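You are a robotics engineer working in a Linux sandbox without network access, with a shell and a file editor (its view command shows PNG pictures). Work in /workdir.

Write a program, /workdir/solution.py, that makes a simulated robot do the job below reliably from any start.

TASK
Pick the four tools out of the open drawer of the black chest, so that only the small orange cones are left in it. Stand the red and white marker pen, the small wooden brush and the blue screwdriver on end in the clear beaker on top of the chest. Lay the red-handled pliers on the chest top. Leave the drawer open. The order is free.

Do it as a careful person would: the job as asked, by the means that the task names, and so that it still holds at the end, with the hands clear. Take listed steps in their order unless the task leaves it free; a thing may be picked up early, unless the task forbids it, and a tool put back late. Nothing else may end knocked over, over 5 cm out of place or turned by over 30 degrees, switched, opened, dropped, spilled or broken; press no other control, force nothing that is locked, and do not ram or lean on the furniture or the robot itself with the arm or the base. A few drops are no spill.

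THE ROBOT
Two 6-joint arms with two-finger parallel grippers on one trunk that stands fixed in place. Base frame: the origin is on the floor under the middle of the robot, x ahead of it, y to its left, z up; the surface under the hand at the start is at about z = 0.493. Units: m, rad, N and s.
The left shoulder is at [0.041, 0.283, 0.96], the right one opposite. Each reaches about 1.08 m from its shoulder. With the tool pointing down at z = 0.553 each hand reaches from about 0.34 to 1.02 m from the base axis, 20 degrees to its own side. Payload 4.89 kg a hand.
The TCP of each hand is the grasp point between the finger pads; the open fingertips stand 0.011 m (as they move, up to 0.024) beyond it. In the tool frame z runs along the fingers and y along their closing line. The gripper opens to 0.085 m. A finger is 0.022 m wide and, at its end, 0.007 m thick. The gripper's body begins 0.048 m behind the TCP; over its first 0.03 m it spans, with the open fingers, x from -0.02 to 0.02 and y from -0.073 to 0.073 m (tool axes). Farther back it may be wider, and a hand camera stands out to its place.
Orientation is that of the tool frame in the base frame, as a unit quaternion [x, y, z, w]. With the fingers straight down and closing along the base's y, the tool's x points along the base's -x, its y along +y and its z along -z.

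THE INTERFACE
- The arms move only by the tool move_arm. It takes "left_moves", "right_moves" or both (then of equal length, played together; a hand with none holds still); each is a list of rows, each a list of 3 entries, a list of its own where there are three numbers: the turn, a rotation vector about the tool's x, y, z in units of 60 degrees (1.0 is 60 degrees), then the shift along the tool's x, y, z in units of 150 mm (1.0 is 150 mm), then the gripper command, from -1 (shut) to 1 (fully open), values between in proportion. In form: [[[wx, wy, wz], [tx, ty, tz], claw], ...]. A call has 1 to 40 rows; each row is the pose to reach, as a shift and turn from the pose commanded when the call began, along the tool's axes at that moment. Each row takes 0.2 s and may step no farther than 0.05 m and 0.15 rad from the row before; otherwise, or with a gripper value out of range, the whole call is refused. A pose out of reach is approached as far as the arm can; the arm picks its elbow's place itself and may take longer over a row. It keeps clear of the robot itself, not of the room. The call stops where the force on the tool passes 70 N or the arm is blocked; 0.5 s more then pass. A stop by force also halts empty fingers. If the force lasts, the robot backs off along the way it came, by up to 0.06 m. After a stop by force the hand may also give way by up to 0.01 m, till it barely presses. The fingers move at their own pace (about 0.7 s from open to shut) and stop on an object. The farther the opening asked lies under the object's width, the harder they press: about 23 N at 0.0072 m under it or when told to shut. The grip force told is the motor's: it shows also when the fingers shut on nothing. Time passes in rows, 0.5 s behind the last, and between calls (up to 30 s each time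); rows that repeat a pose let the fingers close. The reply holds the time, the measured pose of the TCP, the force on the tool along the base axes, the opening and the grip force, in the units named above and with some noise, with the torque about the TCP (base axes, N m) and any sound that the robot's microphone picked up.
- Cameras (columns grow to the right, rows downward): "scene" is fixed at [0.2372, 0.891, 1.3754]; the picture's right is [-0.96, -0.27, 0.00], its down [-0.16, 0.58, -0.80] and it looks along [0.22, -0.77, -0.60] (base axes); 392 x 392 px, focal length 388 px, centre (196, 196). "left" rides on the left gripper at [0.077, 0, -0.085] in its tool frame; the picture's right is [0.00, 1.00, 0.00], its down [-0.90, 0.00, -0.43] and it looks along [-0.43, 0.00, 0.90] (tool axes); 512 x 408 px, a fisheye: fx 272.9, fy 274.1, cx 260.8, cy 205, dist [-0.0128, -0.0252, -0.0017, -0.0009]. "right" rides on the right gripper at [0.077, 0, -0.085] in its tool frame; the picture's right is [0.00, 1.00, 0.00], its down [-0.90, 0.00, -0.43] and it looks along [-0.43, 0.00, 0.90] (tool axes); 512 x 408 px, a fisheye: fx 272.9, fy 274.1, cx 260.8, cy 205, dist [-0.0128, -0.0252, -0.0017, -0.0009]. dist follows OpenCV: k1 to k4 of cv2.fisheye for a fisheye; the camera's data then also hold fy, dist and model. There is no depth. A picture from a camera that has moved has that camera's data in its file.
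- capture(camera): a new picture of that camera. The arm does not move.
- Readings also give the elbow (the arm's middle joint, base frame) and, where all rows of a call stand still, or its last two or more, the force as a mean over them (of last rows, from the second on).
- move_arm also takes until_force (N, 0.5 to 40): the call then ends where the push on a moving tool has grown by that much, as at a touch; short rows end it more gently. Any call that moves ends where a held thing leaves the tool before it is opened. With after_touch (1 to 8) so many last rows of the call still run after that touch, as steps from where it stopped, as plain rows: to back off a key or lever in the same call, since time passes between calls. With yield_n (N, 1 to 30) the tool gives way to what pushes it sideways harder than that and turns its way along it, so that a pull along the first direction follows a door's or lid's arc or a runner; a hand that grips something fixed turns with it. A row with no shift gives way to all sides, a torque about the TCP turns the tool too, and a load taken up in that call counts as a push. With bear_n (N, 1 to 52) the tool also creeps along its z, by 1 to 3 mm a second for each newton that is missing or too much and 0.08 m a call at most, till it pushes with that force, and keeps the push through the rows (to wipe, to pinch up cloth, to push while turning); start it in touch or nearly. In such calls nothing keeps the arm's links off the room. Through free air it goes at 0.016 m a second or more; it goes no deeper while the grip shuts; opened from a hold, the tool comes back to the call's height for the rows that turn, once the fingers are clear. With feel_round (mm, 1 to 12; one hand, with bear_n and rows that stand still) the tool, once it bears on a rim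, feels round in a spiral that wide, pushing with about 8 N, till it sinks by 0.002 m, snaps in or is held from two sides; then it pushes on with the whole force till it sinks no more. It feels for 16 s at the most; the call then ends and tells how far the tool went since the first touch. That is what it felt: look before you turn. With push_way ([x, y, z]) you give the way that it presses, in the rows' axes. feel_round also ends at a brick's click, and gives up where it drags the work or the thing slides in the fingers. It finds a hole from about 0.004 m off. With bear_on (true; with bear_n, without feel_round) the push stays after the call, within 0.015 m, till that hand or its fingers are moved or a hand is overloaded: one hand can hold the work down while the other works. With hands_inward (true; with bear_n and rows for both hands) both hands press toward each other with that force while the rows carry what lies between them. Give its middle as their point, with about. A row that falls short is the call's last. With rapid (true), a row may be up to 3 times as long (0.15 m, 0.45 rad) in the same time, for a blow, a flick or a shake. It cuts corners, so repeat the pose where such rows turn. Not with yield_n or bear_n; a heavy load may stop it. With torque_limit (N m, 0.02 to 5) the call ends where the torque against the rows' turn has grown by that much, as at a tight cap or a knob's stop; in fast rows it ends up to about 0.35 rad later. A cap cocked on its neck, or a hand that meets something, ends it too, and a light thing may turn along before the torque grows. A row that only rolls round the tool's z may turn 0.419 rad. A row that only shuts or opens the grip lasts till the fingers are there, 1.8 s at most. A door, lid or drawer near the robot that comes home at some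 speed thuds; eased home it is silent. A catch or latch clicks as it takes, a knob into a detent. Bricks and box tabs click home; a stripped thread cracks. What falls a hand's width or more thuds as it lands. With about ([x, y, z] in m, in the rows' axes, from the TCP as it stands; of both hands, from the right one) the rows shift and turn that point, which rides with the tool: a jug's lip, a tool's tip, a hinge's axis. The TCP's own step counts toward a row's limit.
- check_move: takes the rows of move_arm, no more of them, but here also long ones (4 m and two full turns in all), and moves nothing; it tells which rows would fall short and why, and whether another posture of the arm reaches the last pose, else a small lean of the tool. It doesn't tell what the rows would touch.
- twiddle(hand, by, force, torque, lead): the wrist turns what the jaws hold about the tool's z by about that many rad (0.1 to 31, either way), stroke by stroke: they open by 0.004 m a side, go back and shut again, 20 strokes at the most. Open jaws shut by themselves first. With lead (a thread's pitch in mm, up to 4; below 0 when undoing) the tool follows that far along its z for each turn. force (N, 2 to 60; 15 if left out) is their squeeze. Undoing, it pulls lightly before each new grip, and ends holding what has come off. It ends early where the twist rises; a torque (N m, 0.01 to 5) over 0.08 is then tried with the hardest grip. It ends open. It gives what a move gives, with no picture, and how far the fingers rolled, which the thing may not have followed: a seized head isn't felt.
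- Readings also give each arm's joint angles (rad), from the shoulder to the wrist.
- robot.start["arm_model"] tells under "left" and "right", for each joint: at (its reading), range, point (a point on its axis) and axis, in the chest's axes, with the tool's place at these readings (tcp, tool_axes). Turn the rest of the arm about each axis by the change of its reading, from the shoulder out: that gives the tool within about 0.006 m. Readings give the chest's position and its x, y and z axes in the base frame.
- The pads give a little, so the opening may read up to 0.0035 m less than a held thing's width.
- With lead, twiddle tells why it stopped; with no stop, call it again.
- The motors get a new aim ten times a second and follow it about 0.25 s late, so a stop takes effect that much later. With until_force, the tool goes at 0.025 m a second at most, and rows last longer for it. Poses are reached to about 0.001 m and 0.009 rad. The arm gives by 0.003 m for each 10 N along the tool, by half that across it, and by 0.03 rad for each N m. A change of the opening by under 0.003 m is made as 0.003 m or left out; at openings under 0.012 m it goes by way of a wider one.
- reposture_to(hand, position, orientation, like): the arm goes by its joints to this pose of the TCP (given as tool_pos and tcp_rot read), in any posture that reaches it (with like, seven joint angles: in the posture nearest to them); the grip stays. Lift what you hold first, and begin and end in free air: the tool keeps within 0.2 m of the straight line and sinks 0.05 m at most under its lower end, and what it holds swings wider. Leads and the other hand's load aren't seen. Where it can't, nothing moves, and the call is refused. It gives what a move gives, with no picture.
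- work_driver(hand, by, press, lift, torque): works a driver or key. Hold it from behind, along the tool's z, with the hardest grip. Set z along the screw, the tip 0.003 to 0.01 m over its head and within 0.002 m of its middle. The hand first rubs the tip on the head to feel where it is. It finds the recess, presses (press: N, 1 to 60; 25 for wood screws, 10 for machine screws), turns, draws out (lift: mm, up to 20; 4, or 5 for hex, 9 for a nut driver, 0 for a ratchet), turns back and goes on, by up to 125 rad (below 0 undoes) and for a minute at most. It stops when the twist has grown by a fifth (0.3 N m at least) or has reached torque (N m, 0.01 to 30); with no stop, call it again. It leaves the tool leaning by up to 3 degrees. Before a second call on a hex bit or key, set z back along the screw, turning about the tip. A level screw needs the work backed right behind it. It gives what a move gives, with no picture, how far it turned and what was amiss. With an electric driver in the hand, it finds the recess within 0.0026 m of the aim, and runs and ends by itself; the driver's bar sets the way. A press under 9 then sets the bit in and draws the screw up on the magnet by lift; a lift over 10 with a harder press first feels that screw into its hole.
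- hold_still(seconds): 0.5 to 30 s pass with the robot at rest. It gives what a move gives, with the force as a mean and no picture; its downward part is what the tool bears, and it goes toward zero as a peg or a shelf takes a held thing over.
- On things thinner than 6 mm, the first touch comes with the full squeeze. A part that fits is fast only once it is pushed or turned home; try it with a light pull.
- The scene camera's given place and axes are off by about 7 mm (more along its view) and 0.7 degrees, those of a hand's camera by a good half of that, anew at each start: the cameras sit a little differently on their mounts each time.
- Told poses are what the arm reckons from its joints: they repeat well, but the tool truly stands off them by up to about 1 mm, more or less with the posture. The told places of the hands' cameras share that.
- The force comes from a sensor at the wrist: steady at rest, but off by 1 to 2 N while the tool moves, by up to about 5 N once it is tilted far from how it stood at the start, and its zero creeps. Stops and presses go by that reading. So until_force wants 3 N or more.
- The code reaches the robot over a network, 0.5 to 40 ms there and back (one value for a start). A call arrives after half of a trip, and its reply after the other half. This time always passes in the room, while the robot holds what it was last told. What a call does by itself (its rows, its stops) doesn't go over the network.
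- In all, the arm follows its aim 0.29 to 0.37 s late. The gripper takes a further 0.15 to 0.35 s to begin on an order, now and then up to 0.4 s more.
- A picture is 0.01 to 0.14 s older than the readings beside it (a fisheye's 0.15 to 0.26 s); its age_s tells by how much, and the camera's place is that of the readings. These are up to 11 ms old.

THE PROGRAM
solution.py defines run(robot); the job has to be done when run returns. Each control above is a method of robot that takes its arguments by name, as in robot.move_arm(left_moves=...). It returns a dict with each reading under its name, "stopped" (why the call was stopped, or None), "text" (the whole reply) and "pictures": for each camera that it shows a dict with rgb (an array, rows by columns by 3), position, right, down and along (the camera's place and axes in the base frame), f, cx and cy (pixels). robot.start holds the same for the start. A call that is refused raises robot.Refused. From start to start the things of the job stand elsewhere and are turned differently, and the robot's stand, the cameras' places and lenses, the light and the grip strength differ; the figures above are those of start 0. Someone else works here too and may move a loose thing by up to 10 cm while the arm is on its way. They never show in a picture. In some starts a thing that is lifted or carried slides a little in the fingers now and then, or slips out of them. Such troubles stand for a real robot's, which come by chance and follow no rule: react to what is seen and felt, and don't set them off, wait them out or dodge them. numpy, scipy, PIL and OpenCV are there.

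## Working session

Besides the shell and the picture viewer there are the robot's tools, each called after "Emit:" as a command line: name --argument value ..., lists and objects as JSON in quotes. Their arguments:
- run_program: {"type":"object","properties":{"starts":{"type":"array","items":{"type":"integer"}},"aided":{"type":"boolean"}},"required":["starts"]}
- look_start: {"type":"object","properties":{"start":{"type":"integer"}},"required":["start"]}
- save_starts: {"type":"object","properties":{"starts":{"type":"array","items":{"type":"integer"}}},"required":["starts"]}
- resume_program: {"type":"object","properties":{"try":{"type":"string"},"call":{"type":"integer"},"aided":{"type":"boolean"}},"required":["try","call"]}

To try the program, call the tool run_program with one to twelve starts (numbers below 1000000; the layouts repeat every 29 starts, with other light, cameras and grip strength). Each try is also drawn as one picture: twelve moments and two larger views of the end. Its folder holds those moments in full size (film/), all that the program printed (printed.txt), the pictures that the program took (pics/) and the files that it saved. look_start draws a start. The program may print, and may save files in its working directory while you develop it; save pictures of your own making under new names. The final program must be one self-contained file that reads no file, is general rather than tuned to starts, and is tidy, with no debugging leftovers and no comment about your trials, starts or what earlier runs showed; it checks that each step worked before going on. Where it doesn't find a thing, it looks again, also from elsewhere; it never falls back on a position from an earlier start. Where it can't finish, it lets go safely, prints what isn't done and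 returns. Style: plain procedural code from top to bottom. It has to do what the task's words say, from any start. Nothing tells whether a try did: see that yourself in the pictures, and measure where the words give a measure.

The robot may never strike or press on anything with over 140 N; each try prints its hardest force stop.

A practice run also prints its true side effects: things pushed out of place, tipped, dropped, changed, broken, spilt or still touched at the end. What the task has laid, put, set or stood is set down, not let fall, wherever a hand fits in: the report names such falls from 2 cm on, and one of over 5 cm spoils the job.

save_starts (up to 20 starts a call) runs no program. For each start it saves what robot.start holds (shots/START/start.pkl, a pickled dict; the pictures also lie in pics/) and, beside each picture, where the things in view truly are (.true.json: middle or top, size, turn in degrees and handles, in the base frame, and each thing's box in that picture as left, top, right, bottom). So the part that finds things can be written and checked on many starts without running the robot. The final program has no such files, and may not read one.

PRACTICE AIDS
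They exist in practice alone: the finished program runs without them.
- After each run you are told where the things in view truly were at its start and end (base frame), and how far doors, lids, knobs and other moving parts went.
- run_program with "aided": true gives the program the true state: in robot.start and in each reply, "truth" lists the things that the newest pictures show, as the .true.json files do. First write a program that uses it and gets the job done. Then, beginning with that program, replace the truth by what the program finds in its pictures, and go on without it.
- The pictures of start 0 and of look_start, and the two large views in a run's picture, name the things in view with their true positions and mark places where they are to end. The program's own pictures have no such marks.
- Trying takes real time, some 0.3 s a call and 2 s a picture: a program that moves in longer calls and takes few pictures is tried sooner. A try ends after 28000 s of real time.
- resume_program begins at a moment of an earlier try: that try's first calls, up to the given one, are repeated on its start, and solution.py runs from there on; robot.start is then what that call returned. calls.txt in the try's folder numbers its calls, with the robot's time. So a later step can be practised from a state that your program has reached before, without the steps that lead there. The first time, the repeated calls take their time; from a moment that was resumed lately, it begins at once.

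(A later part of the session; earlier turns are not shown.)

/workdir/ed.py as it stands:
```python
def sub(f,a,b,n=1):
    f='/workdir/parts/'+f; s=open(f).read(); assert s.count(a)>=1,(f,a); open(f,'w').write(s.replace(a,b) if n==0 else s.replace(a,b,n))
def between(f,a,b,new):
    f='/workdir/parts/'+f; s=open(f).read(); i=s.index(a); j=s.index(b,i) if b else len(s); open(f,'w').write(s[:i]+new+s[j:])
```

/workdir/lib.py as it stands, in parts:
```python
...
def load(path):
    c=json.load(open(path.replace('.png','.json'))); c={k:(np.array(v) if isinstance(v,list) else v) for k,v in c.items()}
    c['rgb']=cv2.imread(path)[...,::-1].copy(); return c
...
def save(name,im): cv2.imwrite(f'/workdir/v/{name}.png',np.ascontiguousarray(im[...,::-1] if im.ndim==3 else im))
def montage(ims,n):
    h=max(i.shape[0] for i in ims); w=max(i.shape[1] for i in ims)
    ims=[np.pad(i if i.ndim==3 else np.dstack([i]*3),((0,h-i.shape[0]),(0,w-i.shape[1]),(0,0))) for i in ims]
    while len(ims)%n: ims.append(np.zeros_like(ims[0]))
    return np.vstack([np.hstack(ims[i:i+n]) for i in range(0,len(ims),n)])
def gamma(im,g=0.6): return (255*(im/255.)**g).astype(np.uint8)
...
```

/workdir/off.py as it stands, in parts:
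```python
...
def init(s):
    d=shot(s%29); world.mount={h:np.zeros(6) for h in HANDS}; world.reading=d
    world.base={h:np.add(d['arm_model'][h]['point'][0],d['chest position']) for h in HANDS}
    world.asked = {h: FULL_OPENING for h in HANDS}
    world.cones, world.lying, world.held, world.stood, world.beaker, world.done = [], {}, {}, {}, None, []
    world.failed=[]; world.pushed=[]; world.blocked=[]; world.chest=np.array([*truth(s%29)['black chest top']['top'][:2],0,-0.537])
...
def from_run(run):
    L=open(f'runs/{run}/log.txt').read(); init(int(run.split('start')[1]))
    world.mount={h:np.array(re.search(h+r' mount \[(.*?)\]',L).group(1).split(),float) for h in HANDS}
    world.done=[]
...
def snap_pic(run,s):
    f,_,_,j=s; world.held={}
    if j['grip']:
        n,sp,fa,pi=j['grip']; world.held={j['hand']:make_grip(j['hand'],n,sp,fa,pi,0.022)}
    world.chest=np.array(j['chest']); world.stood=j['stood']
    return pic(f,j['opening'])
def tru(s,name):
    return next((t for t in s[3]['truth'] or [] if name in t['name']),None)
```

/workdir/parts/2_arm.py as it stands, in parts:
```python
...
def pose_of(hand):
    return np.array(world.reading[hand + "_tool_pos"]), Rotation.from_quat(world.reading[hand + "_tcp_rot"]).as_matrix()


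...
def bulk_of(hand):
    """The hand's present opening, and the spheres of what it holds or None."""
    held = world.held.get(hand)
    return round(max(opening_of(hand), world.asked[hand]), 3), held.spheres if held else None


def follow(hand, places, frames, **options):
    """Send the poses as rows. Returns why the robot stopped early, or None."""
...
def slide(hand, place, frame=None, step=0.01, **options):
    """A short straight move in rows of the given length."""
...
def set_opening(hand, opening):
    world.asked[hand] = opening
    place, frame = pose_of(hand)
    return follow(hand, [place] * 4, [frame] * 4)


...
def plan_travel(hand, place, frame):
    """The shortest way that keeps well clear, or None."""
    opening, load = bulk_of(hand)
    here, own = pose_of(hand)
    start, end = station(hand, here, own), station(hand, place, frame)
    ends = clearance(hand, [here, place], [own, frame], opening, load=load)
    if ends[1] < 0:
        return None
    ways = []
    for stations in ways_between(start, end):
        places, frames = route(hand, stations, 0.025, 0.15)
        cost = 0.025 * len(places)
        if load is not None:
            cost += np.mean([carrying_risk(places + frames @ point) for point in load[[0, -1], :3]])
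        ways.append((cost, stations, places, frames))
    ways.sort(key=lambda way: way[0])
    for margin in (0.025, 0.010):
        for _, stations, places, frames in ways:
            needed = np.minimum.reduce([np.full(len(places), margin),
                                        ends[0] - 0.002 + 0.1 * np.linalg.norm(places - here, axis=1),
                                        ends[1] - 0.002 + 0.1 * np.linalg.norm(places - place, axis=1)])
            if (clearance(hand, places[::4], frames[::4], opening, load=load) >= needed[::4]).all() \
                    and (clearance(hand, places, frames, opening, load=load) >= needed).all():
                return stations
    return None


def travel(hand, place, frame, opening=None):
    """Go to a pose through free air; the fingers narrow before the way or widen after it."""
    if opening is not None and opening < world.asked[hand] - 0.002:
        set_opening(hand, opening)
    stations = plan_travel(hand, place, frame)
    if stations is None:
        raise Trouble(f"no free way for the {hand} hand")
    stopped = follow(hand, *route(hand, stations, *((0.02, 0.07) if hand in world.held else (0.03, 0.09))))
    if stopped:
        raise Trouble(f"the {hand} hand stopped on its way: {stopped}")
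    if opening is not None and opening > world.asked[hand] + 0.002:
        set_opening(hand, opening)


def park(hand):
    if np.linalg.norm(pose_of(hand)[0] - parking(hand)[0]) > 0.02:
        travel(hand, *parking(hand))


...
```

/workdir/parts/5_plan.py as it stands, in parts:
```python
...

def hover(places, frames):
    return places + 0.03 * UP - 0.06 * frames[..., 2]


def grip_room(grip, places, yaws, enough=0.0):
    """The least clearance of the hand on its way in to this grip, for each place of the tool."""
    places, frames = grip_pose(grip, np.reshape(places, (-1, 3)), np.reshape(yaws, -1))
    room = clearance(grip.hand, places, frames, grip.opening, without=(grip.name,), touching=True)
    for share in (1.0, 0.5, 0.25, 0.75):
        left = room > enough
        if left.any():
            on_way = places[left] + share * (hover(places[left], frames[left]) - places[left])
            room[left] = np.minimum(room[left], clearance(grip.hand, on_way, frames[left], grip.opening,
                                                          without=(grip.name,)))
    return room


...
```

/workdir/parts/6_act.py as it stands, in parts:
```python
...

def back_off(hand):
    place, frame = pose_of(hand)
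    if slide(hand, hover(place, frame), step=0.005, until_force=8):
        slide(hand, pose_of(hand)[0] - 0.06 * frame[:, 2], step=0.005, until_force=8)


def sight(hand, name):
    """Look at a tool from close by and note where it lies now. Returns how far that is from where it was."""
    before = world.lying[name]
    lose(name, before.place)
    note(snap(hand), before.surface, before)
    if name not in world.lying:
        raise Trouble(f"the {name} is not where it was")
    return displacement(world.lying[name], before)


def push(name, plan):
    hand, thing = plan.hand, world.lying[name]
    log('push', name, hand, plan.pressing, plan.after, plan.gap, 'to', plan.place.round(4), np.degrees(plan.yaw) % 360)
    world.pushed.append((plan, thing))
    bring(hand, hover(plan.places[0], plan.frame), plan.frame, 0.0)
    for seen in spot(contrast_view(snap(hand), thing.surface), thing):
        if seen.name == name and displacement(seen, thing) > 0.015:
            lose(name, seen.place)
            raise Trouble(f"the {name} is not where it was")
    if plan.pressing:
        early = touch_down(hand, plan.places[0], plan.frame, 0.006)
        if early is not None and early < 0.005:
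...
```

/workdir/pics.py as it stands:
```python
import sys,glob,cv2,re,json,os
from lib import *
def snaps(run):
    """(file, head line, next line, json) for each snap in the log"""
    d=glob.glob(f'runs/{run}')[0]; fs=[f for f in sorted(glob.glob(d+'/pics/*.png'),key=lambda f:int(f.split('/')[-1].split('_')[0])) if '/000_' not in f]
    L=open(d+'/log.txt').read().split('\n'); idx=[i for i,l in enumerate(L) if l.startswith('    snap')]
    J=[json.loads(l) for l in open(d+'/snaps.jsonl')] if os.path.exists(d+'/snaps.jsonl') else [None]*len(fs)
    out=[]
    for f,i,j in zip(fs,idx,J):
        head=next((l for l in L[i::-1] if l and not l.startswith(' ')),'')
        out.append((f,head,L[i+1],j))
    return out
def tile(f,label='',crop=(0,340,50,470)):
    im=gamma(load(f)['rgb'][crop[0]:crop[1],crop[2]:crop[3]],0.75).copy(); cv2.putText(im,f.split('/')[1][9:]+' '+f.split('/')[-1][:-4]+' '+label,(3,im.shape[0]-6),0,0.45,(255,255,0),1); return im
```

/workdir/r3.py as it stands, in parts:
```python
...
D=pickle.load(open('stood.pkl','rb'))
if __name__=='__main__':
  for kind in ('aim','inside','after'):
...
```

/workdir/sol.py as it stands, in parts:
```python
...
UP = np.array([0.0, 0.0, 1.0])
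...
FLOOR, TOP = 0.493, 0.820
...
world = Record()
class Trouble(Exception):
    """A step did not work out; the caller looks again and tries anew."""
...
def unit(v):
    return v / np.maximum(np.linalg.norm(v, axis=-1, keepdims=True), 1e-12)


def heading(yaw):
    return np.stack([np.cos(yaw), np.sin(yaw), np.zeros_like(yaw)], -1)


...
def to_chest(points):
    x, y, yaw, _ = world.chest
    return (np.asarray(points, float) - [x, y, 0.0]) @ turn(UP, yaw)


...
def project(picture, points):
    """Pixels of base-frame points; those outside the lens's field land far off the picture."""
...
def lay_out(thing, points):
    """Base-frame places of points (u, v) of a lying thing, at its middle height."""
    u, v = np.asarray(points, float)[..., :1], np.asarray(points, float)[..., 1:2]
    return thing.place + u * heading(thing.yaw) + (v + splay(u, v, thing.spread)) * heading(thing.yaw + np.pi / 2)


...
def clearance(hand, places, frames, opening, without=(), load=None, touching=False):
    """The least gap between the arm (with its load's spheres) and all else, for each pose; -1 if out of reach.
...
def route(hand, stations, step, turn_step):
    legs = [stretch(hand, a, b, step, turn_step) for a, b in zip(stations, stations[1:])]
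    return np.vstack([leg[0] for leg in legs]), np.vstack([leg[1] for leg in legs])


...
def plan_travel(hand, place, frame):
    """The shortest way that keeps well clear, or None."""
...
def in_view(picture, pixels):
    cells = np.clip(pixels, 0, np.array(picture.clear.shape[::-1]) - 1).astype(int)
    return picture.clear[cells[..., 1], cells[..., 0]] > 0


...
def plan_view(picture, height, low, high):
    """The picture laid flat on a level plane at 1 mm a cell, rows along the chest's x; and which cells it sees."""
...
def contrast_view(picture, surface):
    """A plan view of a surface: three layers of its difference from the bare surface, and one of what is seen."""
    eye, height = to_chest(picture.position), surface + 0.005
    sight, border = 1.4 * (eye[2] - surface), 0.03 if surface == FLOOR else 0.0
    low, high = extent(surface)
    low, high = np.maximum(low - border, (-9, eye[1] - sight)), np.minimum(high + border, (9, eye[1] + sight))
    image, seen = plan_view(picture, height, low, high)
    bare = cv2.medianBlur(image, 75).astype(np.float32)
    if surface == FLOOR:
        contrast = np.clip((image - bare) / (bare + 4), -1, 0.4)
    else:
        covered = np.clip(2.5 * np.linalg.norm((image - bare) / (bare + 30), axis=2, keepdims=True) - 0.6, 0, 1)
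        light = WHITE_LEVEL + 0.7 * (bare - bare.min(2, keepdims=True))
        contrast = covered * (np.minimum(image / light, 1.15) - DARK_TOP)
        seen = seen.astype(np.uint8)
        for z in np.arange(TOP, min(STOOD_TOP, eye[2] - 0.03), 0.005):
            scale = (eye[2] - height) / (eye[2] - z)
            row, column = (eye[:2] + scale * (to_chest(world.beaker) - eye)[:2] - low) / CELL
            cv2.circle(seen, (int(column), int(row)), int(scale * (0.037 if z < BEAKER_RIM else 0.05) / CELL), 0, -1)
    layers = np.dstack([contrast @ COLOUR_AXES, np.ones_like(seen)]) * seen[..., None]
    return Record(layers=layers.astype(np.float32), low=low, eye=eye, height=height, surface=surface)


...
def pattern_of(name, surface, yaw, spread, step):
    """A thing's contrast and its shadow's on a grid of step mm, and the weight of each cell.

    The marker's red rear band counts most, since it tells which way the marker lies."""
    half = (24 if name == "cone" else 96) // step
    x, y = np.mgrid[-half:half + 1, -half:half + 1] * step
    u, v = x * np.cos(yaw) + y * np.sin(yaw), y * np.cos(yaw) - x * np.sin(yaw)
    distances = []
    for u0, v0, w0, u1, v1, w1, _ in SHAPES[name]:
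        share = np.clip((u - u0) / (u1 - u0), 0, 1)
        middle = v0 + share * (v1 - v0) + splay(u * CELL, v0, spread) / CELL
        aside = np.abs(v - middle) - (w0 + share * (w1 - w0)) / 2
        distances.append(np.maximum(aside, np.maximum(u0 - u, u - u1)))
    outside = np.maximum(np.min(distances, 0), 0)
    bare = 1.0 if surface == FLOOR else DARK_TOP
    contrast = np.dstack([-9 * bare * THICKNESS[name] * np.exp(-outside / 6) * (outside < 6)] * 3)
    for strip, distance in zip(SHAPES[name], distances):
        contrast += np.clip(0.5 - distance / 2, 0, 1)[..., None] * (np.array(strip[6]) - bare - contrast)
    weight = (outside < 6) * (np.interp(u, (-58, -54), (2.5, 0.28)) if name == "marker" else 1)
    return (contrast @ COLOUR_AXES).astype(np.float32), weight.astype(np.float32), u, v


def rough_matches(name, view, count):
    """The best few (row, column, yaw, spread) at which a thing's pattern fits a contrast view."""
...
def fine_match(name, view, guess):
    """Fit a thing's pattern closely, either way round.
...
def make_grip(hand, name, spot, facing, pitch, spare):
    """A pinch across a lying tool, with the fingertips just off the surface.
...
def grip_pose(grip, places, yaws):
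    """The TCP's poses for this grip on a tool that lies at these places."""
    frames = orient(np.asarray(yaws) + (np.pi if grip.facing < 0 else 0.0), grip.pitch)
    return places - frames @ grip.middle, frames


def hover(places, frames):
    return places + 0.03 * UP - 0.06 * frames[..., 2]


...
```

Emit:
run_program --starts '[87,88,91,97,99,100,105,108]' --aided true

```text
start 87: the program ran to its end; ended at 489 s after 188 calls; force stops 0; side effects: none; picture: runs/014_start87/film.png
truly, at the start (base frame, m): precision screwdriver middle [0.419, -0.185, 0.5], turned -90.0 degrees; lab beaker middle [0.818, -0.336, 0.867], turned -98.0 degrees; dusting brush middle [0.51, 0.355, 0.498], turned 50.0 degrees; marker pen middle [0.4, 0.177, 0.502], turned -101.0 degrees; pliers middle [0.599, 0.071, 0.501], turned -36.0 degrees; black chest top top [0.855, 0.255, 0.82], turned -90.0 degrees
truly, at the end (base frame, m): precision screwdriver middle [0.792, -0.036, 0.826], turned 104.0 degrees; lab beaker middle [0.818, -0.336, 0.867], turned -98.0 degrees; dusting brush middle [0.735, 0.025, 0.824], turned -165.0 degrees; marker pen middle [0.815, 0.083, 0.829], turned -45.0 degrees; pliers middle [0.599, 0.071, 0.501], turned -36.0 degrees; black chest top top [0.855, 0.255, 0.82], turned -90.0 degrees
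truly, parts that move: screwdriver swivel top turns from 0 (shut) to 360 (open) degrees: 0 at the start, 0 to 0 on the way, 0 at the end; top black chest drawer slides from 0 (shut) to 343 (open) mm: 0 at the start, 0 to 0 on the way, 0 at the end; second black chest drawer slides from 0 (shut) to 343 (open) mm: 340 at the start, 340 to 340 on the way, 340 at the end

start 88: the program ran to its end; ended at 573 s after 204 calls; force stops 0; side effects: none; picture: runs/014_start88/film.png
truly, at the start (base frame, m): precision screwdriver middle [0.618, -0.185, 0.5], turned -90.0 degrees; lab beaker middle [1.046, -0.101, 0.867], turned 129.0 degrees; dusting brush middle [0.802, 0.035, 0.498], turned -116.0 degrees; marker pen middle [0.586, 0.236, 0.502], turned 51.0 degrees; pliers middle [0.814, -0.164, 0.501], turned 127.0 degrees; black chest top top [1.055, 0.255, 0.82], turned -90.0 degrees
truly, at the end (base frame, m): precision screwdriver middle [0.894, 0.141, 0.826], turned 165.0 degrees; lab beaker middle [1.046, -0.101, 0.867], turned 129.0 degrees; dusting brush middle [0.977, 0.116, 0.824], turned -135.0 degrees; marker pen middle [0.939, 0.332, 0.83], turned 75.0 degrees; pliers middle [0.814, -0.164, 0.501], turned 127.0 degrees; black chest top top [1.055, 0.255, 0.82], turned -90.0 degrees
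truly, parts that move: top black chest drawer slides from 0 (shut) to 343 (open) mm: 0 at the start, 0 to 0 on the way, 0 at the end; second black chest drawer slides from 0 (shut) to 343 (open) mm: 340 at the start, 340 to 340 on the way, 340 at the end; screwdriver swivel top turns from 0 (shut) to 360 (open) degrees: 0 at the start, 0 to 0 on the way, -0 at the end
the marker slipped out of the fingers

start 91: the program ran to its end; ended at 439 s after 162 calls; force stops 0; side effects: none; picture: runs/014_start91/film.png
truly, at the start (base frame, m): precision screwdriver middle [0.618, -0.185, 0.5], turned -90.0 degrees; lab beaker middle [0.925, -0.125, 0.867], turned 78.0 degrees; dusting brush middle [0.653, 0.278, 0.498], turned -98.0 degrees; marker pen middle [0.587, 0.172, 0.502], turned -66.0 degrees; pliers middle [0.799, -0.094, 0.501], turned -139.0 degrees; black chest top top [1.055, 0.255, 0.82], turned -90.0 degrees
truly, at the end (base frame, m): precision screwdriver middle [0.953, 0.423, 0.826], turned 30.0 degrees; lab beaker middle [0.925, -0.125, 0.867], turned 78.0 degrees; dusting brush middle [0.894, 0.269, 0.824], turned -75.0 degrees; marker pen middle [0.913, 0.119, 0.829], turned -135.0 degrees; pliers middle [0.799, -0.094, 0.501], turned -139.0 degrees; black chest top top [1.055, 0.255, 0.82], turned -90.0 degrees
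truly, parts that move: screwdriver swivel top turns from 0 (shut) to 360 (open) degrees: 0 at the start, 0 to 0 on the way, -0 at the end; top black chest drawer slides from 0 (shut) to 343 (open) mm: 0 at the start, 0 to 0 on the way, 0 at the end; second black chest drawer slides from 0 (shut) to 343 (open) mm: 340 at the start, 340 to 340 on the way, 340 at the end

start 97: the program ran to its end; ended at 613 s after 211 calls; force stops 0; side effects: none; picture: runs/014_start97/film.png
truly, at the start (base frame, m): precision screwdriver middle [0.619, -0.235, 0.5], turned -90.0 degrees; lab beaker middle [1.01, -0.198, 0.867], turned 57.0 degrees; dusting brush middle [0.618, 0.273, 0.498], turned 178.0 degrees; marker pen middle [0.567, 0.186, 0.502], turned -67.0 degrees; pliers middle [0.781, -0.176, 0.501], turned 128.0 degrees; black chest top top [1.055, 0.205, 0.82], turned -90.0 degrees
truly, at the end (base frame, m): precision screwdriver middle [0.896, 0.073, 0.826], turned 16.0 degrees; lab beaker middle [1.01, -0.198, 0.867], turned 57.0 degrees; dusting brush middle [0.917, 0.251, 0.824], turned 60.0 degrees; marker pen middle [0.894, 0.335, 0.829], turned -105.0 degrees; pliers middle [0.781, -0.176, 0.501], turned 128.0 degrees; black chest top top [1.055, 0.205, 0.82], turned -90.0 degrees
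truly, parts that move: top black chest drawer slides from 0 (shut) to 343 (open) mm: 0 at the start, 0 to 0 on the way, 0 at the end; second black chest drawer slides from 0 (shut) to 343 (open) mm: 340 at the start, 340 to 340 on the way, 340 at the end; screwdriver swivel top turns from 0 (shut) to 360 (open) degrees: 0 at the start, -0.6 to 0 on the way, -0.5 at the end; third black chest drawer slides from 0 (shut) to 343 (open) mm: 0 at the start, 0 to 0 on the way, 0 at the end
the screwdriver slipped out of the fingers
the left hand stopped on its way: stopped in row 35 (left hand): the held thing left the tool; the commanded pose is now the measured one
the fingers did not meet the surface beside the marker

start 99: the program ran to its end; ended at 547 s after 193 calls; force stops 0; side effects: none; picture: runs/014_start99/film.png
truly, at the start (base frame, m): precision screwdriver middle [0.418, -0.185, 0.5], turned -90.0 degrees; lab beaker middle [0.915, -0.105, 0.867], turned 164.0 degrees; dusting brush middle [0.608, 0.293, 0.498], turned 33.0 degrees; marker pen middle [0.401, 0.236, 0.502], turned -155.0 degrees; pliers middle [0.57, -0.226, 0.501], turned -50.0 degrees; black chest top top [0.855, 0.255, 0.82], turned -90.0 degrees
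truly, at the end (base frame, m): precision screwdriver middle [0.736, 0.182, 0.826], turned 165.0 degrees; lab beaker middle [0.915, -0.105, 0.867], turned 164.0 degrees; dusting brush middle [0.731, 0.293, 0.824], turned 45.0 degrees; marker pen middle [0.755, 0.089, 0.829], turned -135.0 degrees; pliers middle [0.57, -0.226, 0.501], turned -50.0 degrees; black chest top top [0.855, 0.255, 0.82], turned -90.0 degrees; dish cloth middle [0.866, -0.672, 1.101], its own corners [[0.7, -0.524, 1.101], [0.719, -0.826, 1.102], [1.022, -0.813, 1.101], [1.003, -0.511, 1.103]], 100% lying open
truly, parts that move: top black chest drawer slides from 0 (shut) to 343 (open) mm: 0 at the start, 0 to 0 on the way, 0 at the end; second black chest drawer slides from 0 (shut) to 343 (open) mm: 340 at the start, 340 to 340 on the way, 340 at the end; screwdriver swivel top turns from 0 (shut) to 360 (open) degrees: 0 at the start, -47.8 to 0 on the way, -46.7 at the end
the right hand stopped on its way: stopped in row 1 (right hand): the held thing left the tool; the commanded pose is now the measured one

start 100: the program ran to its end; ended at 534 s after 192 calls; force stops 0; side effects: none; picture: runs/014_start100/film.png
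truly, at the start (base frame, m): precision screwdriver middle [0.619, -0.185, 0.5], turned -90.0 degrees; lab beaker middle [0.977, -0.058, 0.867], turned -79.0 degrees; dusting brush middle [0.771, 0.245, 0.498], turned -22.0 degrees; marker pen middle [0.615, 0.164, 0.502], turned 37.0 degrees; pliers middle [0.732, -0.133, 0.501], turned -174.0 degrees; black chest top top [1.055, 0.255, 0.82], turned -90.0 degrees
truly, at the end (base frame, m): precision screwdriver middle [0.952, 0.304, 0.826], turned 0.0 degrees; lab beaker middle [0.977, -0.058, 0.867], turned -79.0 degrees; dusting brush middle [0.892, 0.329, 0.824], turned -105.0 degrees; marker pen middle [0.891, 0.146, 0.829], turned -75.0 degrees; pliers middle [0.732, -0.133, 0.501], turned -174.0 degrees; black chest top top [1.055, 0.255, 0.82], turned -90.0 degrees
truly, parts that move: screwdriver swivel top turns from 0 (shut) to 360 (open) degrees: 0 at the start, -4.4 to 0 on the way, -4.4 at the end; top black chest drawer slides from 0 (shut) to 343 (open) mm: 0 at the start, 0 to 0 on the way, 0 at the end; second black chest drawer slides from 0 (shut) to 343 (open) mm: 340 at the start, 340 to 340 on the way, 340 at the end; third black chest drawer slides from 0 (shut) to 343 (open) mm: 0 at the start, 0 to 0 on the way, 0 at the end
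the fingers missed the marker

start 105: the program ran to its end; ended at 231 s after 80 calls; force stops 0; side effects: none; picture: runs/014_start105/film.png
truly, at the start (base frame, m): precision screwdriver middle [0.419, -0.285, 0.5], turned -90.0 degrees; lab beaker middle [0.888, -0.294, 0.867], turned 58.0 degrees; dusting brush middle [0.409, 0.252, 0.498], turned -126.0 degrees; marker pen middle [0.411, 0.08, 0.502], turned -56.0 degrees; pliers middle [0.594, 0.119, 0.501], turned 60.0 degrees; black chest top top [0.855, 0.155, 0.82], turned -90.0 degrees
truly, at the end (base frame, m): precision screwdriver middle [0.75, -0.101, 0.826], turned 91.0 degrees; lab beaker middle [0.888, -0.294, 0.867], turned 58.0 degrees; dusting brush middle [0.731, -0.042, 0.824], turned -165.0 degrees; marker pen middle [0.411, 0.08, 0.502], turned -56.0 degrees; pliers middle [0.594, 0.119, 0.501], turned 60.0 degrees; black chest top top [0.855, 0.155, 0.82], turned -90.0 degrees; screwdriver swivel top middle [0.689, -0.102, 0.826], turned to 0.1 degrees (shut 0.0, open 360.0); size triple-zero cross bit middle [0.809, -0.1, 0.826], turned 91.0 degrees; top black chest drawer middle [0.788, 0.155, 0.695], slid to 0.0 (shut 0.0, open 0.343)
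truly, parts that move: top black chest drawer slides from 0 (shut) to 343 (open) mm: 0 at the start, 0 to 0 on the way, 0 at the end; second black chest drawer slides from 0 (shut) to 343 (open) mm: 340 at the start, 340 to 340 on the way, 340 at the end; screwdriver swivel top turns from 0 (shut) to 360 (open) degrees: 0 at the start, 0 to 0.1 on the way, 0.1 at the end
row 20 steps farther than a row can; nothing moved
row 20 steps farther than a row can; nothing moved
not done: the pliers
not done: the marker
not done: the brush
not done: the screwdriver

start 108: the program ran to its end; ended at 478 s after 163 calls; force stops 1, the hardest at 83 N; side effects: none; picture: runs/014_start108/film.png
truly, at the start (base frame, m): precision screwdriver middle [0.619, -0.135, 0.5], turned -90.0 degrees; lab beaker middle [0.954, -0.118, 0.867], turned 59.0 degrees; dusting brush middle [0.732, 0.355, 0.498], turned 66.0 degrees; marker pen middle [0.602, 0.18, 0.502], turned 15.0 degrees; pliers middle [0.786, -0.051, 0.501], turned -131.0 degrees; black chest top top [1.055, 0.305, 0.82], turned -90.0 degrees
truly, at the end (base frame, m): precision screwdriver middle [0.918, 0.253, 0.826], turned -151.0 degrees; lab beaker middle [0.954, -0.118, 0.867], turned 59.0 degrees; dusting brush middle [0.995, 0.227, 0.824], turned -60.0 degrees; marker pen middle [0.954, 0.413, 0.829], turned 105.0 degrees; pliers middle [0.786, -0.051, 0.501], turned -131.0 degrees; black chest top top [1.055, 0.305, 0.82], turned -90.0 degrees
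truly, parts that move: screwdriver swivel top turns from 0 (shut) to 360 (open) degrees: 0 at the start, 0 to 0 on the way, -0 at the end; top black chest drawer slides from 0 (shut) to 343 (open) mm: 0 at the start, 0 to 0 on the way, 0 at the end; second black chest drawer slides from 0 (shut) to 343 (open) mm: 340 at the start, 340 to 340 on the way, 340 at the end
the left hand stopped on its way: stopped in row 21 (left hand): the force on the tool passed its limit at 83 N (the readings are from after the stop); the commanded pose is now the measured one
```

```bash
cd /workdir; grep -n -B7 -A4 'passed its limit' runs/014_start108/log.txt | cut -c1-200; tail -12 runs/014_start105/log.txt | cut -c1-170; tail -3 runs/014_start105/calls.txt | cut -c1-300; grep -n -i 'limit' runs/014_start108/calls.txt | cut -c1-300
```

```text
56-  lay 0.00030002173913468155
57-    left 4 {} t 164 [0.9308 0.2319 0.8454] [-0.3  0.3  0.6] 0.0333 None
58-    left 18 {'until_force': 8} t 169 [0.931  0.2317 0.9358] [-0.1  0.3  0. ] 0.0333 None
59-    snap left 0.0333 
60-    see screwdriver:0.87/1.00/0.87/0.00@[0.9163 0.259 ],119 0 6
61-pick brush left 0.0 0.005 1 0.0295
62-    left 4 {} t 178 [0.931  0.2317 0.9357] [-0.1  0.2  0.3] 0.029 None
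63:    left 32 {} t 182 [0.8681 0.2796 0.8437] [-3.   0.7  5.1] 0.0297 stopped in row 21 (left hand): the force on the tool passed its limit at 83 N (the readings are from after the stop); the command
64-pick brush left 15.0 -0.018 1 0.03
65-    left 39 {} t 195 [0.72   0.3229 0.607 ] [-0.3 -0.3  0.4] 0.03 None
66-    snap left 0.03 
67-    see brush:0.99/1.00/1.00/0.00@[0.7328 0.3568],66 0 6
    left 8 {} t 202 [0.4063 0.2488 0.6081] [-0.3 -1.3 -0.5] 0.0067 None
    left 36 {} t 210 [ 0.7245 -0.0423  0.9373] [-0.9 -0.7 -0.1] 0.0067 None
    left 22 {'until_force': 4} t 215 [ 0.7281 -0.0435  0.8497] [0.  0.2 0.2] 0.0067 None
    left 13 {'until_force': 3} t 218 [ 0.7279 -0.0429  0.8448] [-0.3 -0.9  0.7] 0.0067 stopped in row 11 
  lay -0.00026692527010641065
    left 4 {} t 220 [ 0.7279 -0.0429  0.8448] [ 0.  -1.  -0.1] 0.03 None
    left 18 {'until_force': 8} t 224 [ 0.7276 -0.0426  0.9347] [ 0.2 -0.2 -0.1] 0.03 None
    snap left 0.03 
    see brush:0.91/1.00/0.93/0.00@[ 0.7307 -0.0419],195 screwdriver:0.84/0.94/0.91/0.00@[ 0.7588 -0.0994],1 0 6
pick marker right 0.0 0.0 1 0.038
TROUBLE AT TOP row 20 steps farther than a row can; nothing moved
TROUBLE AT TOP row 20 steps farther than a row can; nothing moved
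76 224.4 s move_arm
77 225.5 s hold_still
78 225.5 s capture
```

```bash
cd /workdir && cat > a6.py <<'EOF'
from off import *
np.set_printoptions(suppress=True,linewidth=200,precision=3)
run='014_start108'; from_run(run); S=snaps(run); k=[i for i,s in enumerate(S) if '0.9163 0.259' in s[2]][0]; j=S[k][3]
world.chest=np.array(j['chest']); world.beaker=np.array(j['beaker']); print(world.chest)
world.reading=dict(world.reading); hand='left'
world.reading['left_tool_pos']=j['place']; world.reading['left_tcp_rot']=Rotation.from_matrix(j['frame']).as_quat(); world.reading['left_gripper_width']=0.029; world.asked['left']=0.0295
g=make_grip('left','brush',0.005,1,0,0.022); place,frame=grip_pose(g,np.array([0.7328,0.3568,0.497]),np.radians(66))
st=plan_travel(hand,hover(place,frame),frame); 
for s in st: print(s)
P,F=route(hand,st,0.03,0.09); print(len(P)); c=clearance(hand,P,F,0.03)
for i in range(10,len(P),2): print(i,P[i],to_chest(P[i]),F[i][:,2],c[i].round(3))
EOF
python3 a6.py; sed -n 1,3p runs/014_start108/printed.txt | cut -c1-600; ls runs/014_start108
```

```text
[ 1.056  0.308  0.001 -0.537]
(array([0.931, 0.232, 0.936]), array([ 0.   ,  0.004, -1.   ]), np.float64(-2.154711838406027))
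(array([0.735, 0.362, 0.608]), array([ 0.,  0., -1.]), np.float64(2.102601860823027))
48
10 [0.886 0.261 0.861] [-0.17  -0.047  0.861] [ 0.     0.003 -1.   ] 0.017
12 [0.878 0.267 0.847] [-0.178 -0.041  0.847] [ 0.     0.003 -1.   ] 0.003
14 [0.87  0.272 0.833] [-0.186 -0.036  0.833] [ 0.     0.003 -1.   ] -0.011
16 [0.862 0.278 0.82 ] [-0.194 -0.03   0.82 ] [ 0.     0.003 -1.   ] -0.012
18 [0.853 0.283 0.806] [-0.202 -0.025  0.806] [ 0.     0.003 -1.   ] -0.018
20 [0.845 0.289 0.792] [-0.211 -0.02   0.792] [ 0.     0.003 -1.   ] -0.024
22 [0.837 0.294 0.779] [-0.219 -0.014  0.779] [ 0.     0.002 -1.   ] -0.016
24 [0.829 0.299 0.765] [-0.227 -0.009  0.765] [ 0.     0.002 -1.   ] -0.018
26 [0.821 0.305 0.751] [-0.235 -0.003  0.751] [ 0.     0.002 -1.   ] -0.017
28 [0.813 0.31  0.738] [-0.243  0.002  0.738] [ 0.     0.002 -1.   ] -0.021
30 [0.804 0.316 0.724] [-0.251  0.008  0.724] [ 0.     0.002 -1.   ] -0.024
32 [0.796 0.321 0.71 ] [-0.259  0.013  0.71 ] [ 0.     0.001 -1.   ] -0.024
34 [0.788 0.326 0.697] [-0.268  0.018  0.697] [ 0.     0.001 -1.   ] -0.025
36 [0.78  0.332 0.683] [-0.276  0.024  0.683] [ 0.     0.001 -1.   ] -0.026
38 [0.772 0.337 0.669] [-0.284  0.029  0.669] [ 0.     0.001 -1.   ] -0.025
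40 [0.764 0.343 0.656] [-0.292  0.035  0.656] [ 0.     0.001 -1.   ] -0.023
42 [0.755 0.348 0.642] [-0.3    0.04   0.642] [ 0.  0. -1.] -0.021
44 [0.747 0.353 0.629] [-0.308  0.046  0.629] [ 0.  0. -1.] -0.008
46 [0.739 0.359 0.615] [-0.317  0.051  0.615] [ 0.  0. -1.] 0.006
the left hand stopped on its way: stopped in row 21 (left hand): the force on the tool passed its limit at 83 N (the readings are from after the stop); the commanded pose is now the measured one
calls.txt
film
film.png
log.txt
pics
printed.txt
snaps.jsonl
solution.py
```

```bash
cd /workdir && python3 - <<'EOF'
from ed import *
sub('2_arm.py','''                                        ends[0] - 0.002 + 0.1 * np.linalg.norm(places - here, axis=1),
                                        ends[1] - 0.002 + 0.1 * np.linalg.norm(places - place, axis=1)])
''','''                                        max(ends[0], 0) - 0.002 + 0.1 * np.linalg.norm(places - here, axis=1),
                                        ends[1] - 0.002 + 0.1 * np.linalg.norm(places - place, axis=1)])
            needed[:3] = np.minimum(needed[:3], ends[0] - 0.002)
''')
sub('2_arm.py','''"""The shortest way that keeps well clear, or None."""''','''"""The shortest way that keeps well clear, or None. Near its ends it may be as tight as they are."""''')
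between('2_arm.py','def travel(','def park(','''def back_off(hand):
    place, frame = pose_of(hand)
    if slide(hand, hover(place, frame), step=0.005, until_force=8):
        slide(hand, pose_of(hand)[0] - 0.06 * frame[:, 2], step=0.005, until_force=8)


def travel(hand, place, frame, opening=None):
    """Go to a pose through free air; the fingers narrow before the way or widen after it."""
    if opening is not None and opening < world.asked[hand] - 0.002:
        set_opening(hand, opening)
    stations = plan_travel(hand, place, frame)
    if stations is None and -0.5 < clearance(hand, *pose_of(hand), bulk_of(hand)[0], load=bulk_of(hand)[1])[0] < 0.005:
        back_off(hand)
        stations = plan_travel(hand, place, frame)
    if stations is None:
        raise Trouble(f"no free way for the {hand} hand")
    steps = np.array((0.02, 0.07) if hand in world.held else (0.03, 0.09))
    _, frames = route(hand, stations, *steps)
    fastest_turn = np.linalg.norm(np.diff(frames, axis=0), axis=(1, 2)).max(initial=0.01) / np.sqrt(2)
    stopped = follow(hand, *route(hand, stations, *steps * min(0.13 / fastest_turn, 1)))
    if stopped:
        raise Trouble(f"the {hand} hand stopped on its way: {stopped}")
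    if opening is not None and opening > world.asked[hand] + 0.002:
        set_opening(hand, opening)


''')
between('6_act.py','def back_off','def sight','')
between('5_plan.py','def hover(','def grip_room','')
sub('2_arm.py','def back_off(hand):','''def hover(places, frames):
    return places + 0.03 * UP - 0.06 * frames[..., 2]


def back_off(hand):''')
EOF
python3 a6.py | head -12
cat > top1.py <<'EOF'
from off import *
import pickle,os
np.set_printoptions(suppress=True,linewidth=200)
KEY={'marker':'marker','brush':'brush','screwdriver':'precision screwdriver','pliers':'pliers'}
def collect():
  out=[]
  for d in sorted(glob.glob('runs/014*'))+['runs/013_start14','runs/013_start26']+sorted(glob.glob('runs/010*'))+['runs/012_start65','runs/013_start59','runs/013_start22','runs/013_start28']:
    run=d[5:]; from_run(run); S=snaps(run); poses=[]
    for s in S:
        j=s[3]
        if j['grip'] or j['beaker'] is None or j['place'][2]<0.84: continue
        p=snap_pic(run,s)
        if to_chest(p.position)[0]<-0.45 and p.axes[2,2]<-0.9: continue
        b=tru(s,'beaker')
        if b and np.linalg.norm(np.subtract(b['centre'],j['beaker'])[:2])>0.015: continue
        on={n:t for n in KEY for t in [tru(s,KEY[n])] if t and 0.81<t['centre'][2]<0.85}
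        key=(tuple(np.round(j['place'],2)),tuple(on))
        if key in poses: continue
        poses.append(key)
        out.append((run,s[0].split('/')[-1][:3],p,np.array(j['chest']),np.array(j['beaker']),on))
  return out
if not os.path.exists('top.pkl'): pickle.dump(collect(),open('top.pkl','wb'))
D=pickle.load(open('top.pkl','rb'))
if __name__=='__main__':
  print(len(D)); init(0); ims={n:[] for n in KEY}
  for run,k,p,chest,beaker,on in D:
    world.chest=chest
    for n,t in on.items():
        c=np.array(t['centre']); ray=c-p.position
        if not in_view(p,project(p,c)) or np.linalg.norm(ray)>0.5 or -unit(ray)[2]<0.6: continue
        l=to_chest(c)[:2]; im,seen=plan_view(p,TOP+0.005,l-0.08,l+0.08); im=gamma(im[:160,:160],0.75).copy(); cv2.putText(im,run[9:]+' '+k,(2,155),0,0.4,(255,255,0),1); ims[n].append(im)
  print({n:len(v) for n,v in ims.items()})
  save('top_s',montage(ims['screwdriver'][::2][:40],10)); save('top_b',montage(ims['brush'][::3][:20]+ims['marker'][::5][:10],10))
EOF
python3 top1.py
```

```text
[ 1.056  0.308  0.001 -0.537]
(array([0.931, 0.232, 0.936]), array([ 0.   ,  0.004, -1.   ]), np.float64(-2.154711838406027))
(array([0.675, 0.231, 0.936]), array([ 0.   ,  0.004, -1.   ]), np.float64(-2.154711838406027))
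(array([0.675, 0.362, 0.608]), array([ 0.,  0., -1.]), np.float64(2.102601860823027))
(array([0.735, 0.362, 0.608]), array([ 0.,  0., -1.]), np.float64(2.102601860823027))
60
10 [0.675 0.237 0.922] [-0.381 -0.071  0.922] [ 0.     0.004 -1.   ] 0.154
12 [0.675 0.242 0.908] [-0.381 -0.066  0.908] [ 0.     0.004 -1.   ] 0.147
14 [0.675 0.248 0.895] [-0.381 -0.06   0.895] [ 0.     0.004 -1.   ] 0.141
16 [0.675 0.253 0.881] [-0.381 -0.055  0.881] [ 0.     0.004 -1.   ] 0.135
18 [0.675 0.259 0.867] [-0.381 -0.049  0.867] [ 0.     0.004 -1.   ] 0.128
20 [0.675 0.264 0.854] [-0.381 -0.044  0.854] [ 0.     0.003 -1.   ] 0.123
258
{'marker': 86, 'brush': 100, 'screwdriver': 130, 'pliers': 41}
```

View /workdir/v/top_s.png

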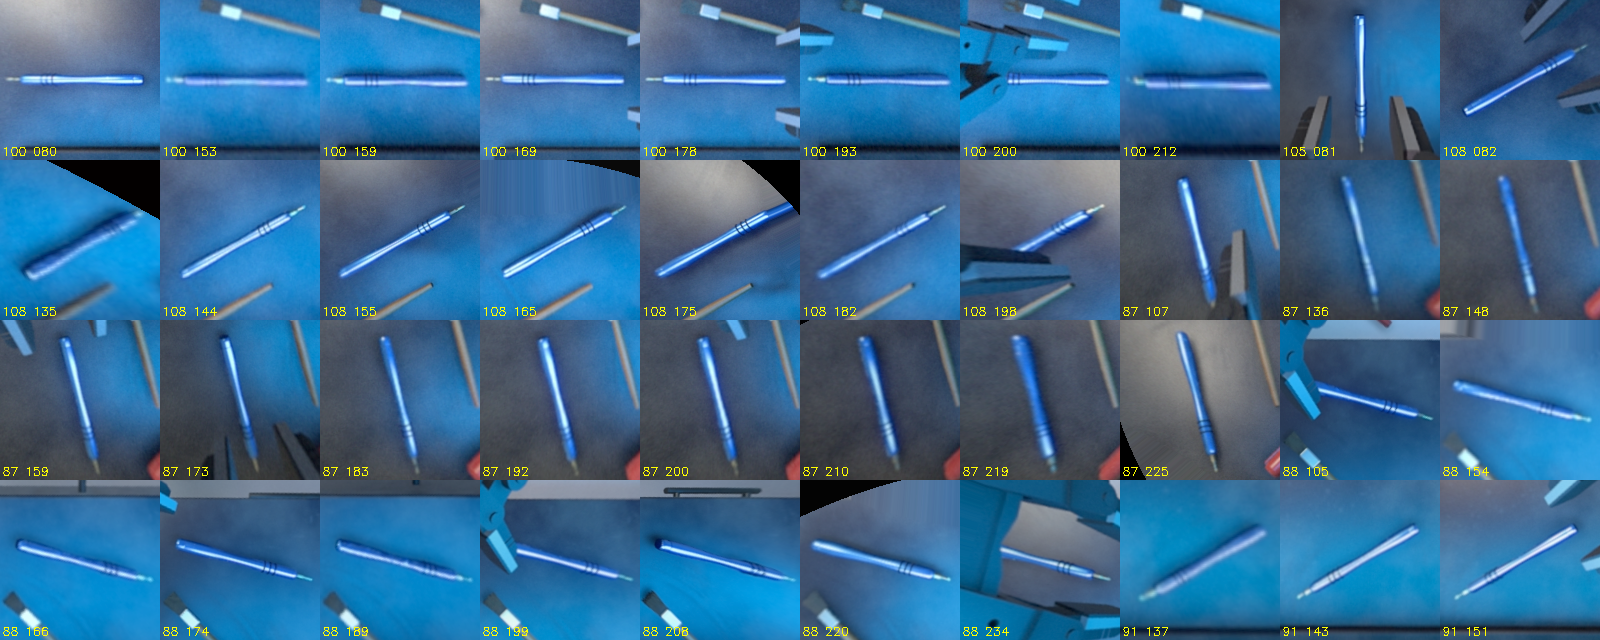

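View /workdir/v/top_b.png

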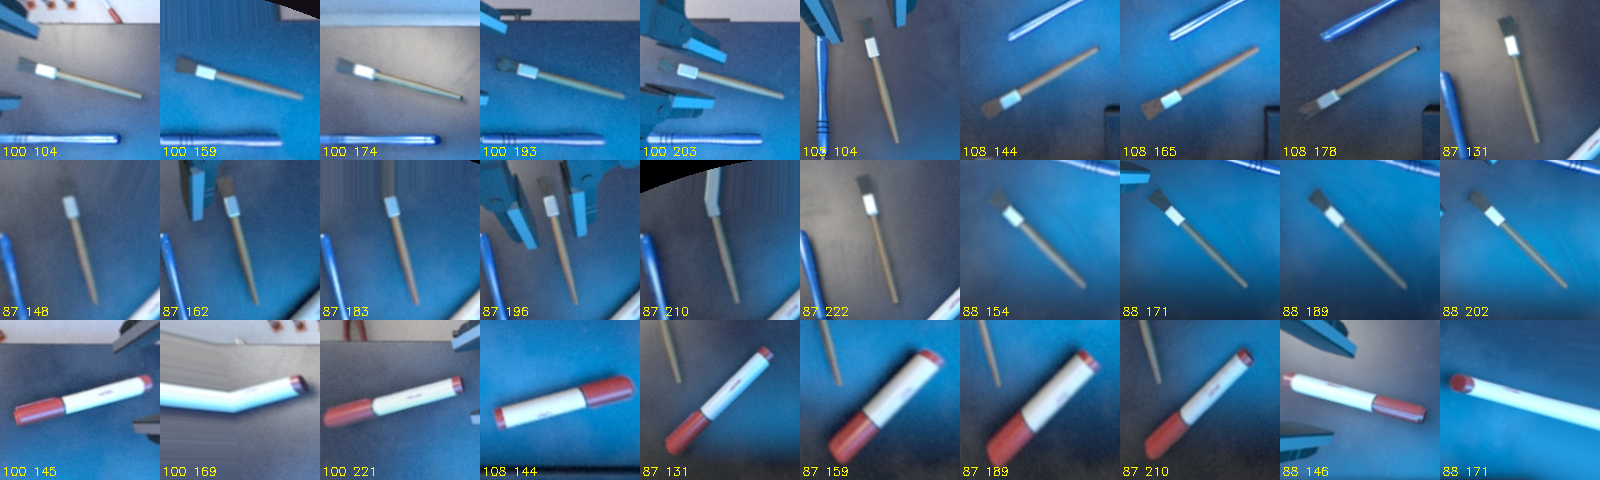

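```bash
cd /workdir && cat > top2.py <<'EOF'
from top1 import *
import multiprocessing as mp
from sol import pattern_of as P0
VAR=eval(sys.argv[1])
def setv(dark,gain,off,blue):
    sol.DARK_TOP=dark; sol.GAIN=gain; sol.OFF=off; sol.pattern_of.cache_clear()
src=open('sol.py').read()
import inspect
code=inspect.getsource(sol.contrast_view).replace("2.5 * np.linalg","GAIN * np.linalg").replace("- 0.6, 0, 1)","- OFF, 0, 1)")
exec(code,sol.__dict__)
code=inspect.getsource(sol.pattern_of.__wrapped__).replace("-9 * bare *","-9 * max(bare,0) *")
exec(code,sol.__dict__)
U0={'screwdriver':-0.0055,'marker':0,'brush':0,'pliers':0}
def one(a):
    i,v=a; run,k,p,chest,beaker,on=D[i]; init0(); setv(*v); world.chest=chest; world.beaker=beaker
    view=sol.contrast_view(p,TOP); out=[]
    for n in KEY:
        if n=='pliers': continue
        c=[sol.fine_match(n,view,g) for g in sol.rough_matches(n,view,2)]; c=[t for t in c if t.seen>0.8]
        t=on.get(n); pos=None
        vis=t and in_view(p,project(p,np.add(t['centre'],[[0,0,0],[.06,0,0],[-.06,0,0],[0,.06,0],[0,-.06,0]]))).all() and np.linalg.norm(t['centre']-p.position)<0.5 and -unit(t['centre']-p.position)[2]>0.6
        good=[x for x in c if t and np.linalg.norm(x.place[:2]-t['centre'][:2])<0.025]
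        if vis:
            b=max(good,key=lambda x:x.score,default=None)
            d=b and lay_out(b,(U0[n],0))-t['centre']
            out.append((n,'pos',b.score if b else 0,run[9:],k,b and d@heading(b.yaw)*1000,b and d@heading(b.yaw+np.pi/2)*1000,b and np.degrees(b.yaw)-t['yaw']))
        for x in c:
            other=[m for m,tt in on.items() if np.linalg.norm(x.place[:2]-tt['centre'][:2])<(0.09 if m=='pliers' else 0.05)]
            if n not in other: out.append((n,'other' if other else 'neg',x.score,run[9:],k,*to_chest(x.place)[:2].round(2)))
    return out
def init0():
    if not hasattr(world,'base'): init(0)
if __name__=='__main__':
  init(0)
  for v in VAR:
    with mp.Pool(2) as pool: R=sum(pool.map(one,[(i,v) for i in range(0,len(D),int(sys.argv[2]))]),[])
    pickle.dump(R,open('top_R.pkl','wb'))
    print(v)
    for n in ('screwdriver','brush','marker'):
        P=np.sort([r[2] for r in R if r[:2]==(n,'pos')]); N=sorted([r[2:] for r in R if r[:2]==(n,'neg')])[::-1]; O=np.sort([r[2] for r in R if r[:2]==(n,'other')])[::-1]
        E=np.array([r[5:7] for r in R if r[:2]==(n,'pos') and r[2]>0.5])
        print(' ',n[:3],len(P),'pos',P[:6].round(2),np.median(P).round(2),'neg',[f'{x[0]:.2f}@{x[3]},{x[4]}' for x in N[:3]],'other',O[:3].round(2),'err',np.median(np.abs(E),0).round(1),(np.abs(E[:,0])>6).sum())
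EOF
OMP_NUM_THREADS=1 timeout 575 python3 top2.py "[(0.2,2.5,0.6,0),(-0.3,2.5,0.6,0)]" 2
```

```text
(0.2, 2.5, 0.6, 0)
  scr 52 pos [0.   0.   0.   0.42 0.49 0.52] 0.71 neg ['0.72@-0.05,0.05', '0.51@-0.08,0.11', '0.48@-0.18,-0.06'] other [0.51 0.47 0.46] err [2.8 0.8] 4
  bru 41 pos [0.   0.61 0.61 0.62 0.67 0.69] 0.78 neg ['0.62@-0.02,-0.14', '0.61@-0.18,0.0', '0.60@-0.03,-0.14'] other [0.69 0.69 0.68] err [1.6 0.9] 0
  mar 35 pos [0.   0.7  0.79 0.79 0.8  0.81] 0.86 neg ['0.62@-0.05,-0.13', '0.57@-0.14,0.01', '0.50@-0.05,-0.12'] other [0.65 0.65 0.65] err [1.7 1.1] 0
(-0.3, 2.5, 0.6, 0)
  scr 52 pos [0.   0.   0.58 0.67 0.69 0.69] 0.82 neg ['0.74@-0.05,0.05', '0.41@-0.03,0.05', '0.41@-0.03,0.05'] other [0.77 0.77 0.76] err [2.7 0.7] 2
  bru 41 pos [0.   0.   0.   0.77 0.81 0.82] 0.88 neg ['0.67@-0.19,-0.25', '0.57@-0.14,-0.05', '0.56@-0.03,0.05'] other [0.85 0.84 0.83] err [1.2 0.7] 0
  mar 35 pos [0.   0.8  0.81 0.81 0.82 0.83] 0.9 neg ['0.77@-0.13,0.02', '0.72@-0.14,0.01', '0.70@-0.05,-0.13'] other [0.8  0.79 0.79] err [1.6 1.3] 1
```

```bash
cd /workdir && sed -i 's/rough_matches(n,view,2)/rough_matches(n,view,3)/' top2.py && OMP_NUM_THREADS=1 timeout 578 python3 top2.py "[(-0.3,3.5,0.6,0),(-0.3,3.0,0.4,0)]" 2 && python3 - <<'EOF'
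import pickle
R=pickle.load(open('/workdir/top_R.pkl','rb'))
print([(r[0][:3],round(r[2],2),r[3],r[4]) for r in R if r[1]=='pos' and r[2]<0.75])
print([(r[0][:3],round(r[2],2),r[3],r[4]) for r in R if r[1]=='neg' and r[2]>0.66])
EOF
```

```text
(-0.3, 3.5, 0.6, 0)
  scr 52 pos [0.   0.69 0.74 0.75 0.76 0.77] 0.84 neg ['0.77@-0.05,0.06', '0.65@-0.21,-0.29', '0.65@-0.21,-0.29'] other [0.78 0.77 0.77] err [2.8 0.6] 5
  bru 41 pos [0.   0.72 0.77 0.78 0.79 0.79] 0.86 neg ['0.72@-0.07,-0.22', '0.69@-0.19,-0.25', '0.66@-0.03,0.11'] other [0.83 0.83 0.83] err [1.  0.8] 0
  mar 35 pos [0.   0.78 0.8  0.81 0.82 0.82] 0.88 neg ['0.77@-0.13,0.02', '0.72@-0.14,0.01', '0.70@-0.05,-0.13'] other [0.81 0.79 0.79] err [1.6 1.3] 1
(-0.3, 3.0, 0.4, 0)
  scr 52 pos [0.7  0.75 0.76 0.77 0.77 0.78] 0.84 neg ['0.77@-0.05,0.06', '0.66@-0.21,-0.29', '0.66@-0.21,-0.29'] other [0.78 0.77 0.76] err [2.5 0.6] 5
  bru 41 pos [0.   0.72 0.76 0.78 0.79 0.8 ] 0.85 neg ['0.71@-0.21,0.02', '0.70@-0.18,-0.0', '0.70@-0.19,-0.25'] other [0.83 0.83 0.82] err [1.  0.8] 0
  mar 35 pos [0.   0.78 0.8  0.81 0.82 0.82] 0.88 neg ['0.77@-0.13,0.02', '0.72@-0.14,0.01', '0.70@-0.05,-0.13'] other [0.81 0.79 0.79] err [1.5 1.3] 1
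[('bru', np.float64(0.72), '100', '164'), ('bru', 0, '88', '160'), ('scr', np.float64(0.75), '88', '160'), ('scr', np.float64(0.7), '88', '208'), ('mar', 0, '97', '233')]
[('bru', np.float64(0.71), '108', '198'), ('bru', np.float64(0.7), '87', '131'), ('mar', np.float64(0.77), '88', '171'), ('mar', np.float64(0.72), '88', '199'), ('mar', np.float64(0.7), '91', '140'), ('bru', np.float64(0.7), '97', '143'), ('scr', np.float64(0.77), '97', '206'), ('mar', np.float64(0.7), '99', '206'), ('bru', np.float64(0.66), '26', '280'), ('bru', np.float64(0.66), '26', '280'), ('mar', np.float64(0.67), '37', '436'), ('scr', np.float64(0.66), '52', '009'), ('scr', np.float64(0.66), '52', '009')]
```

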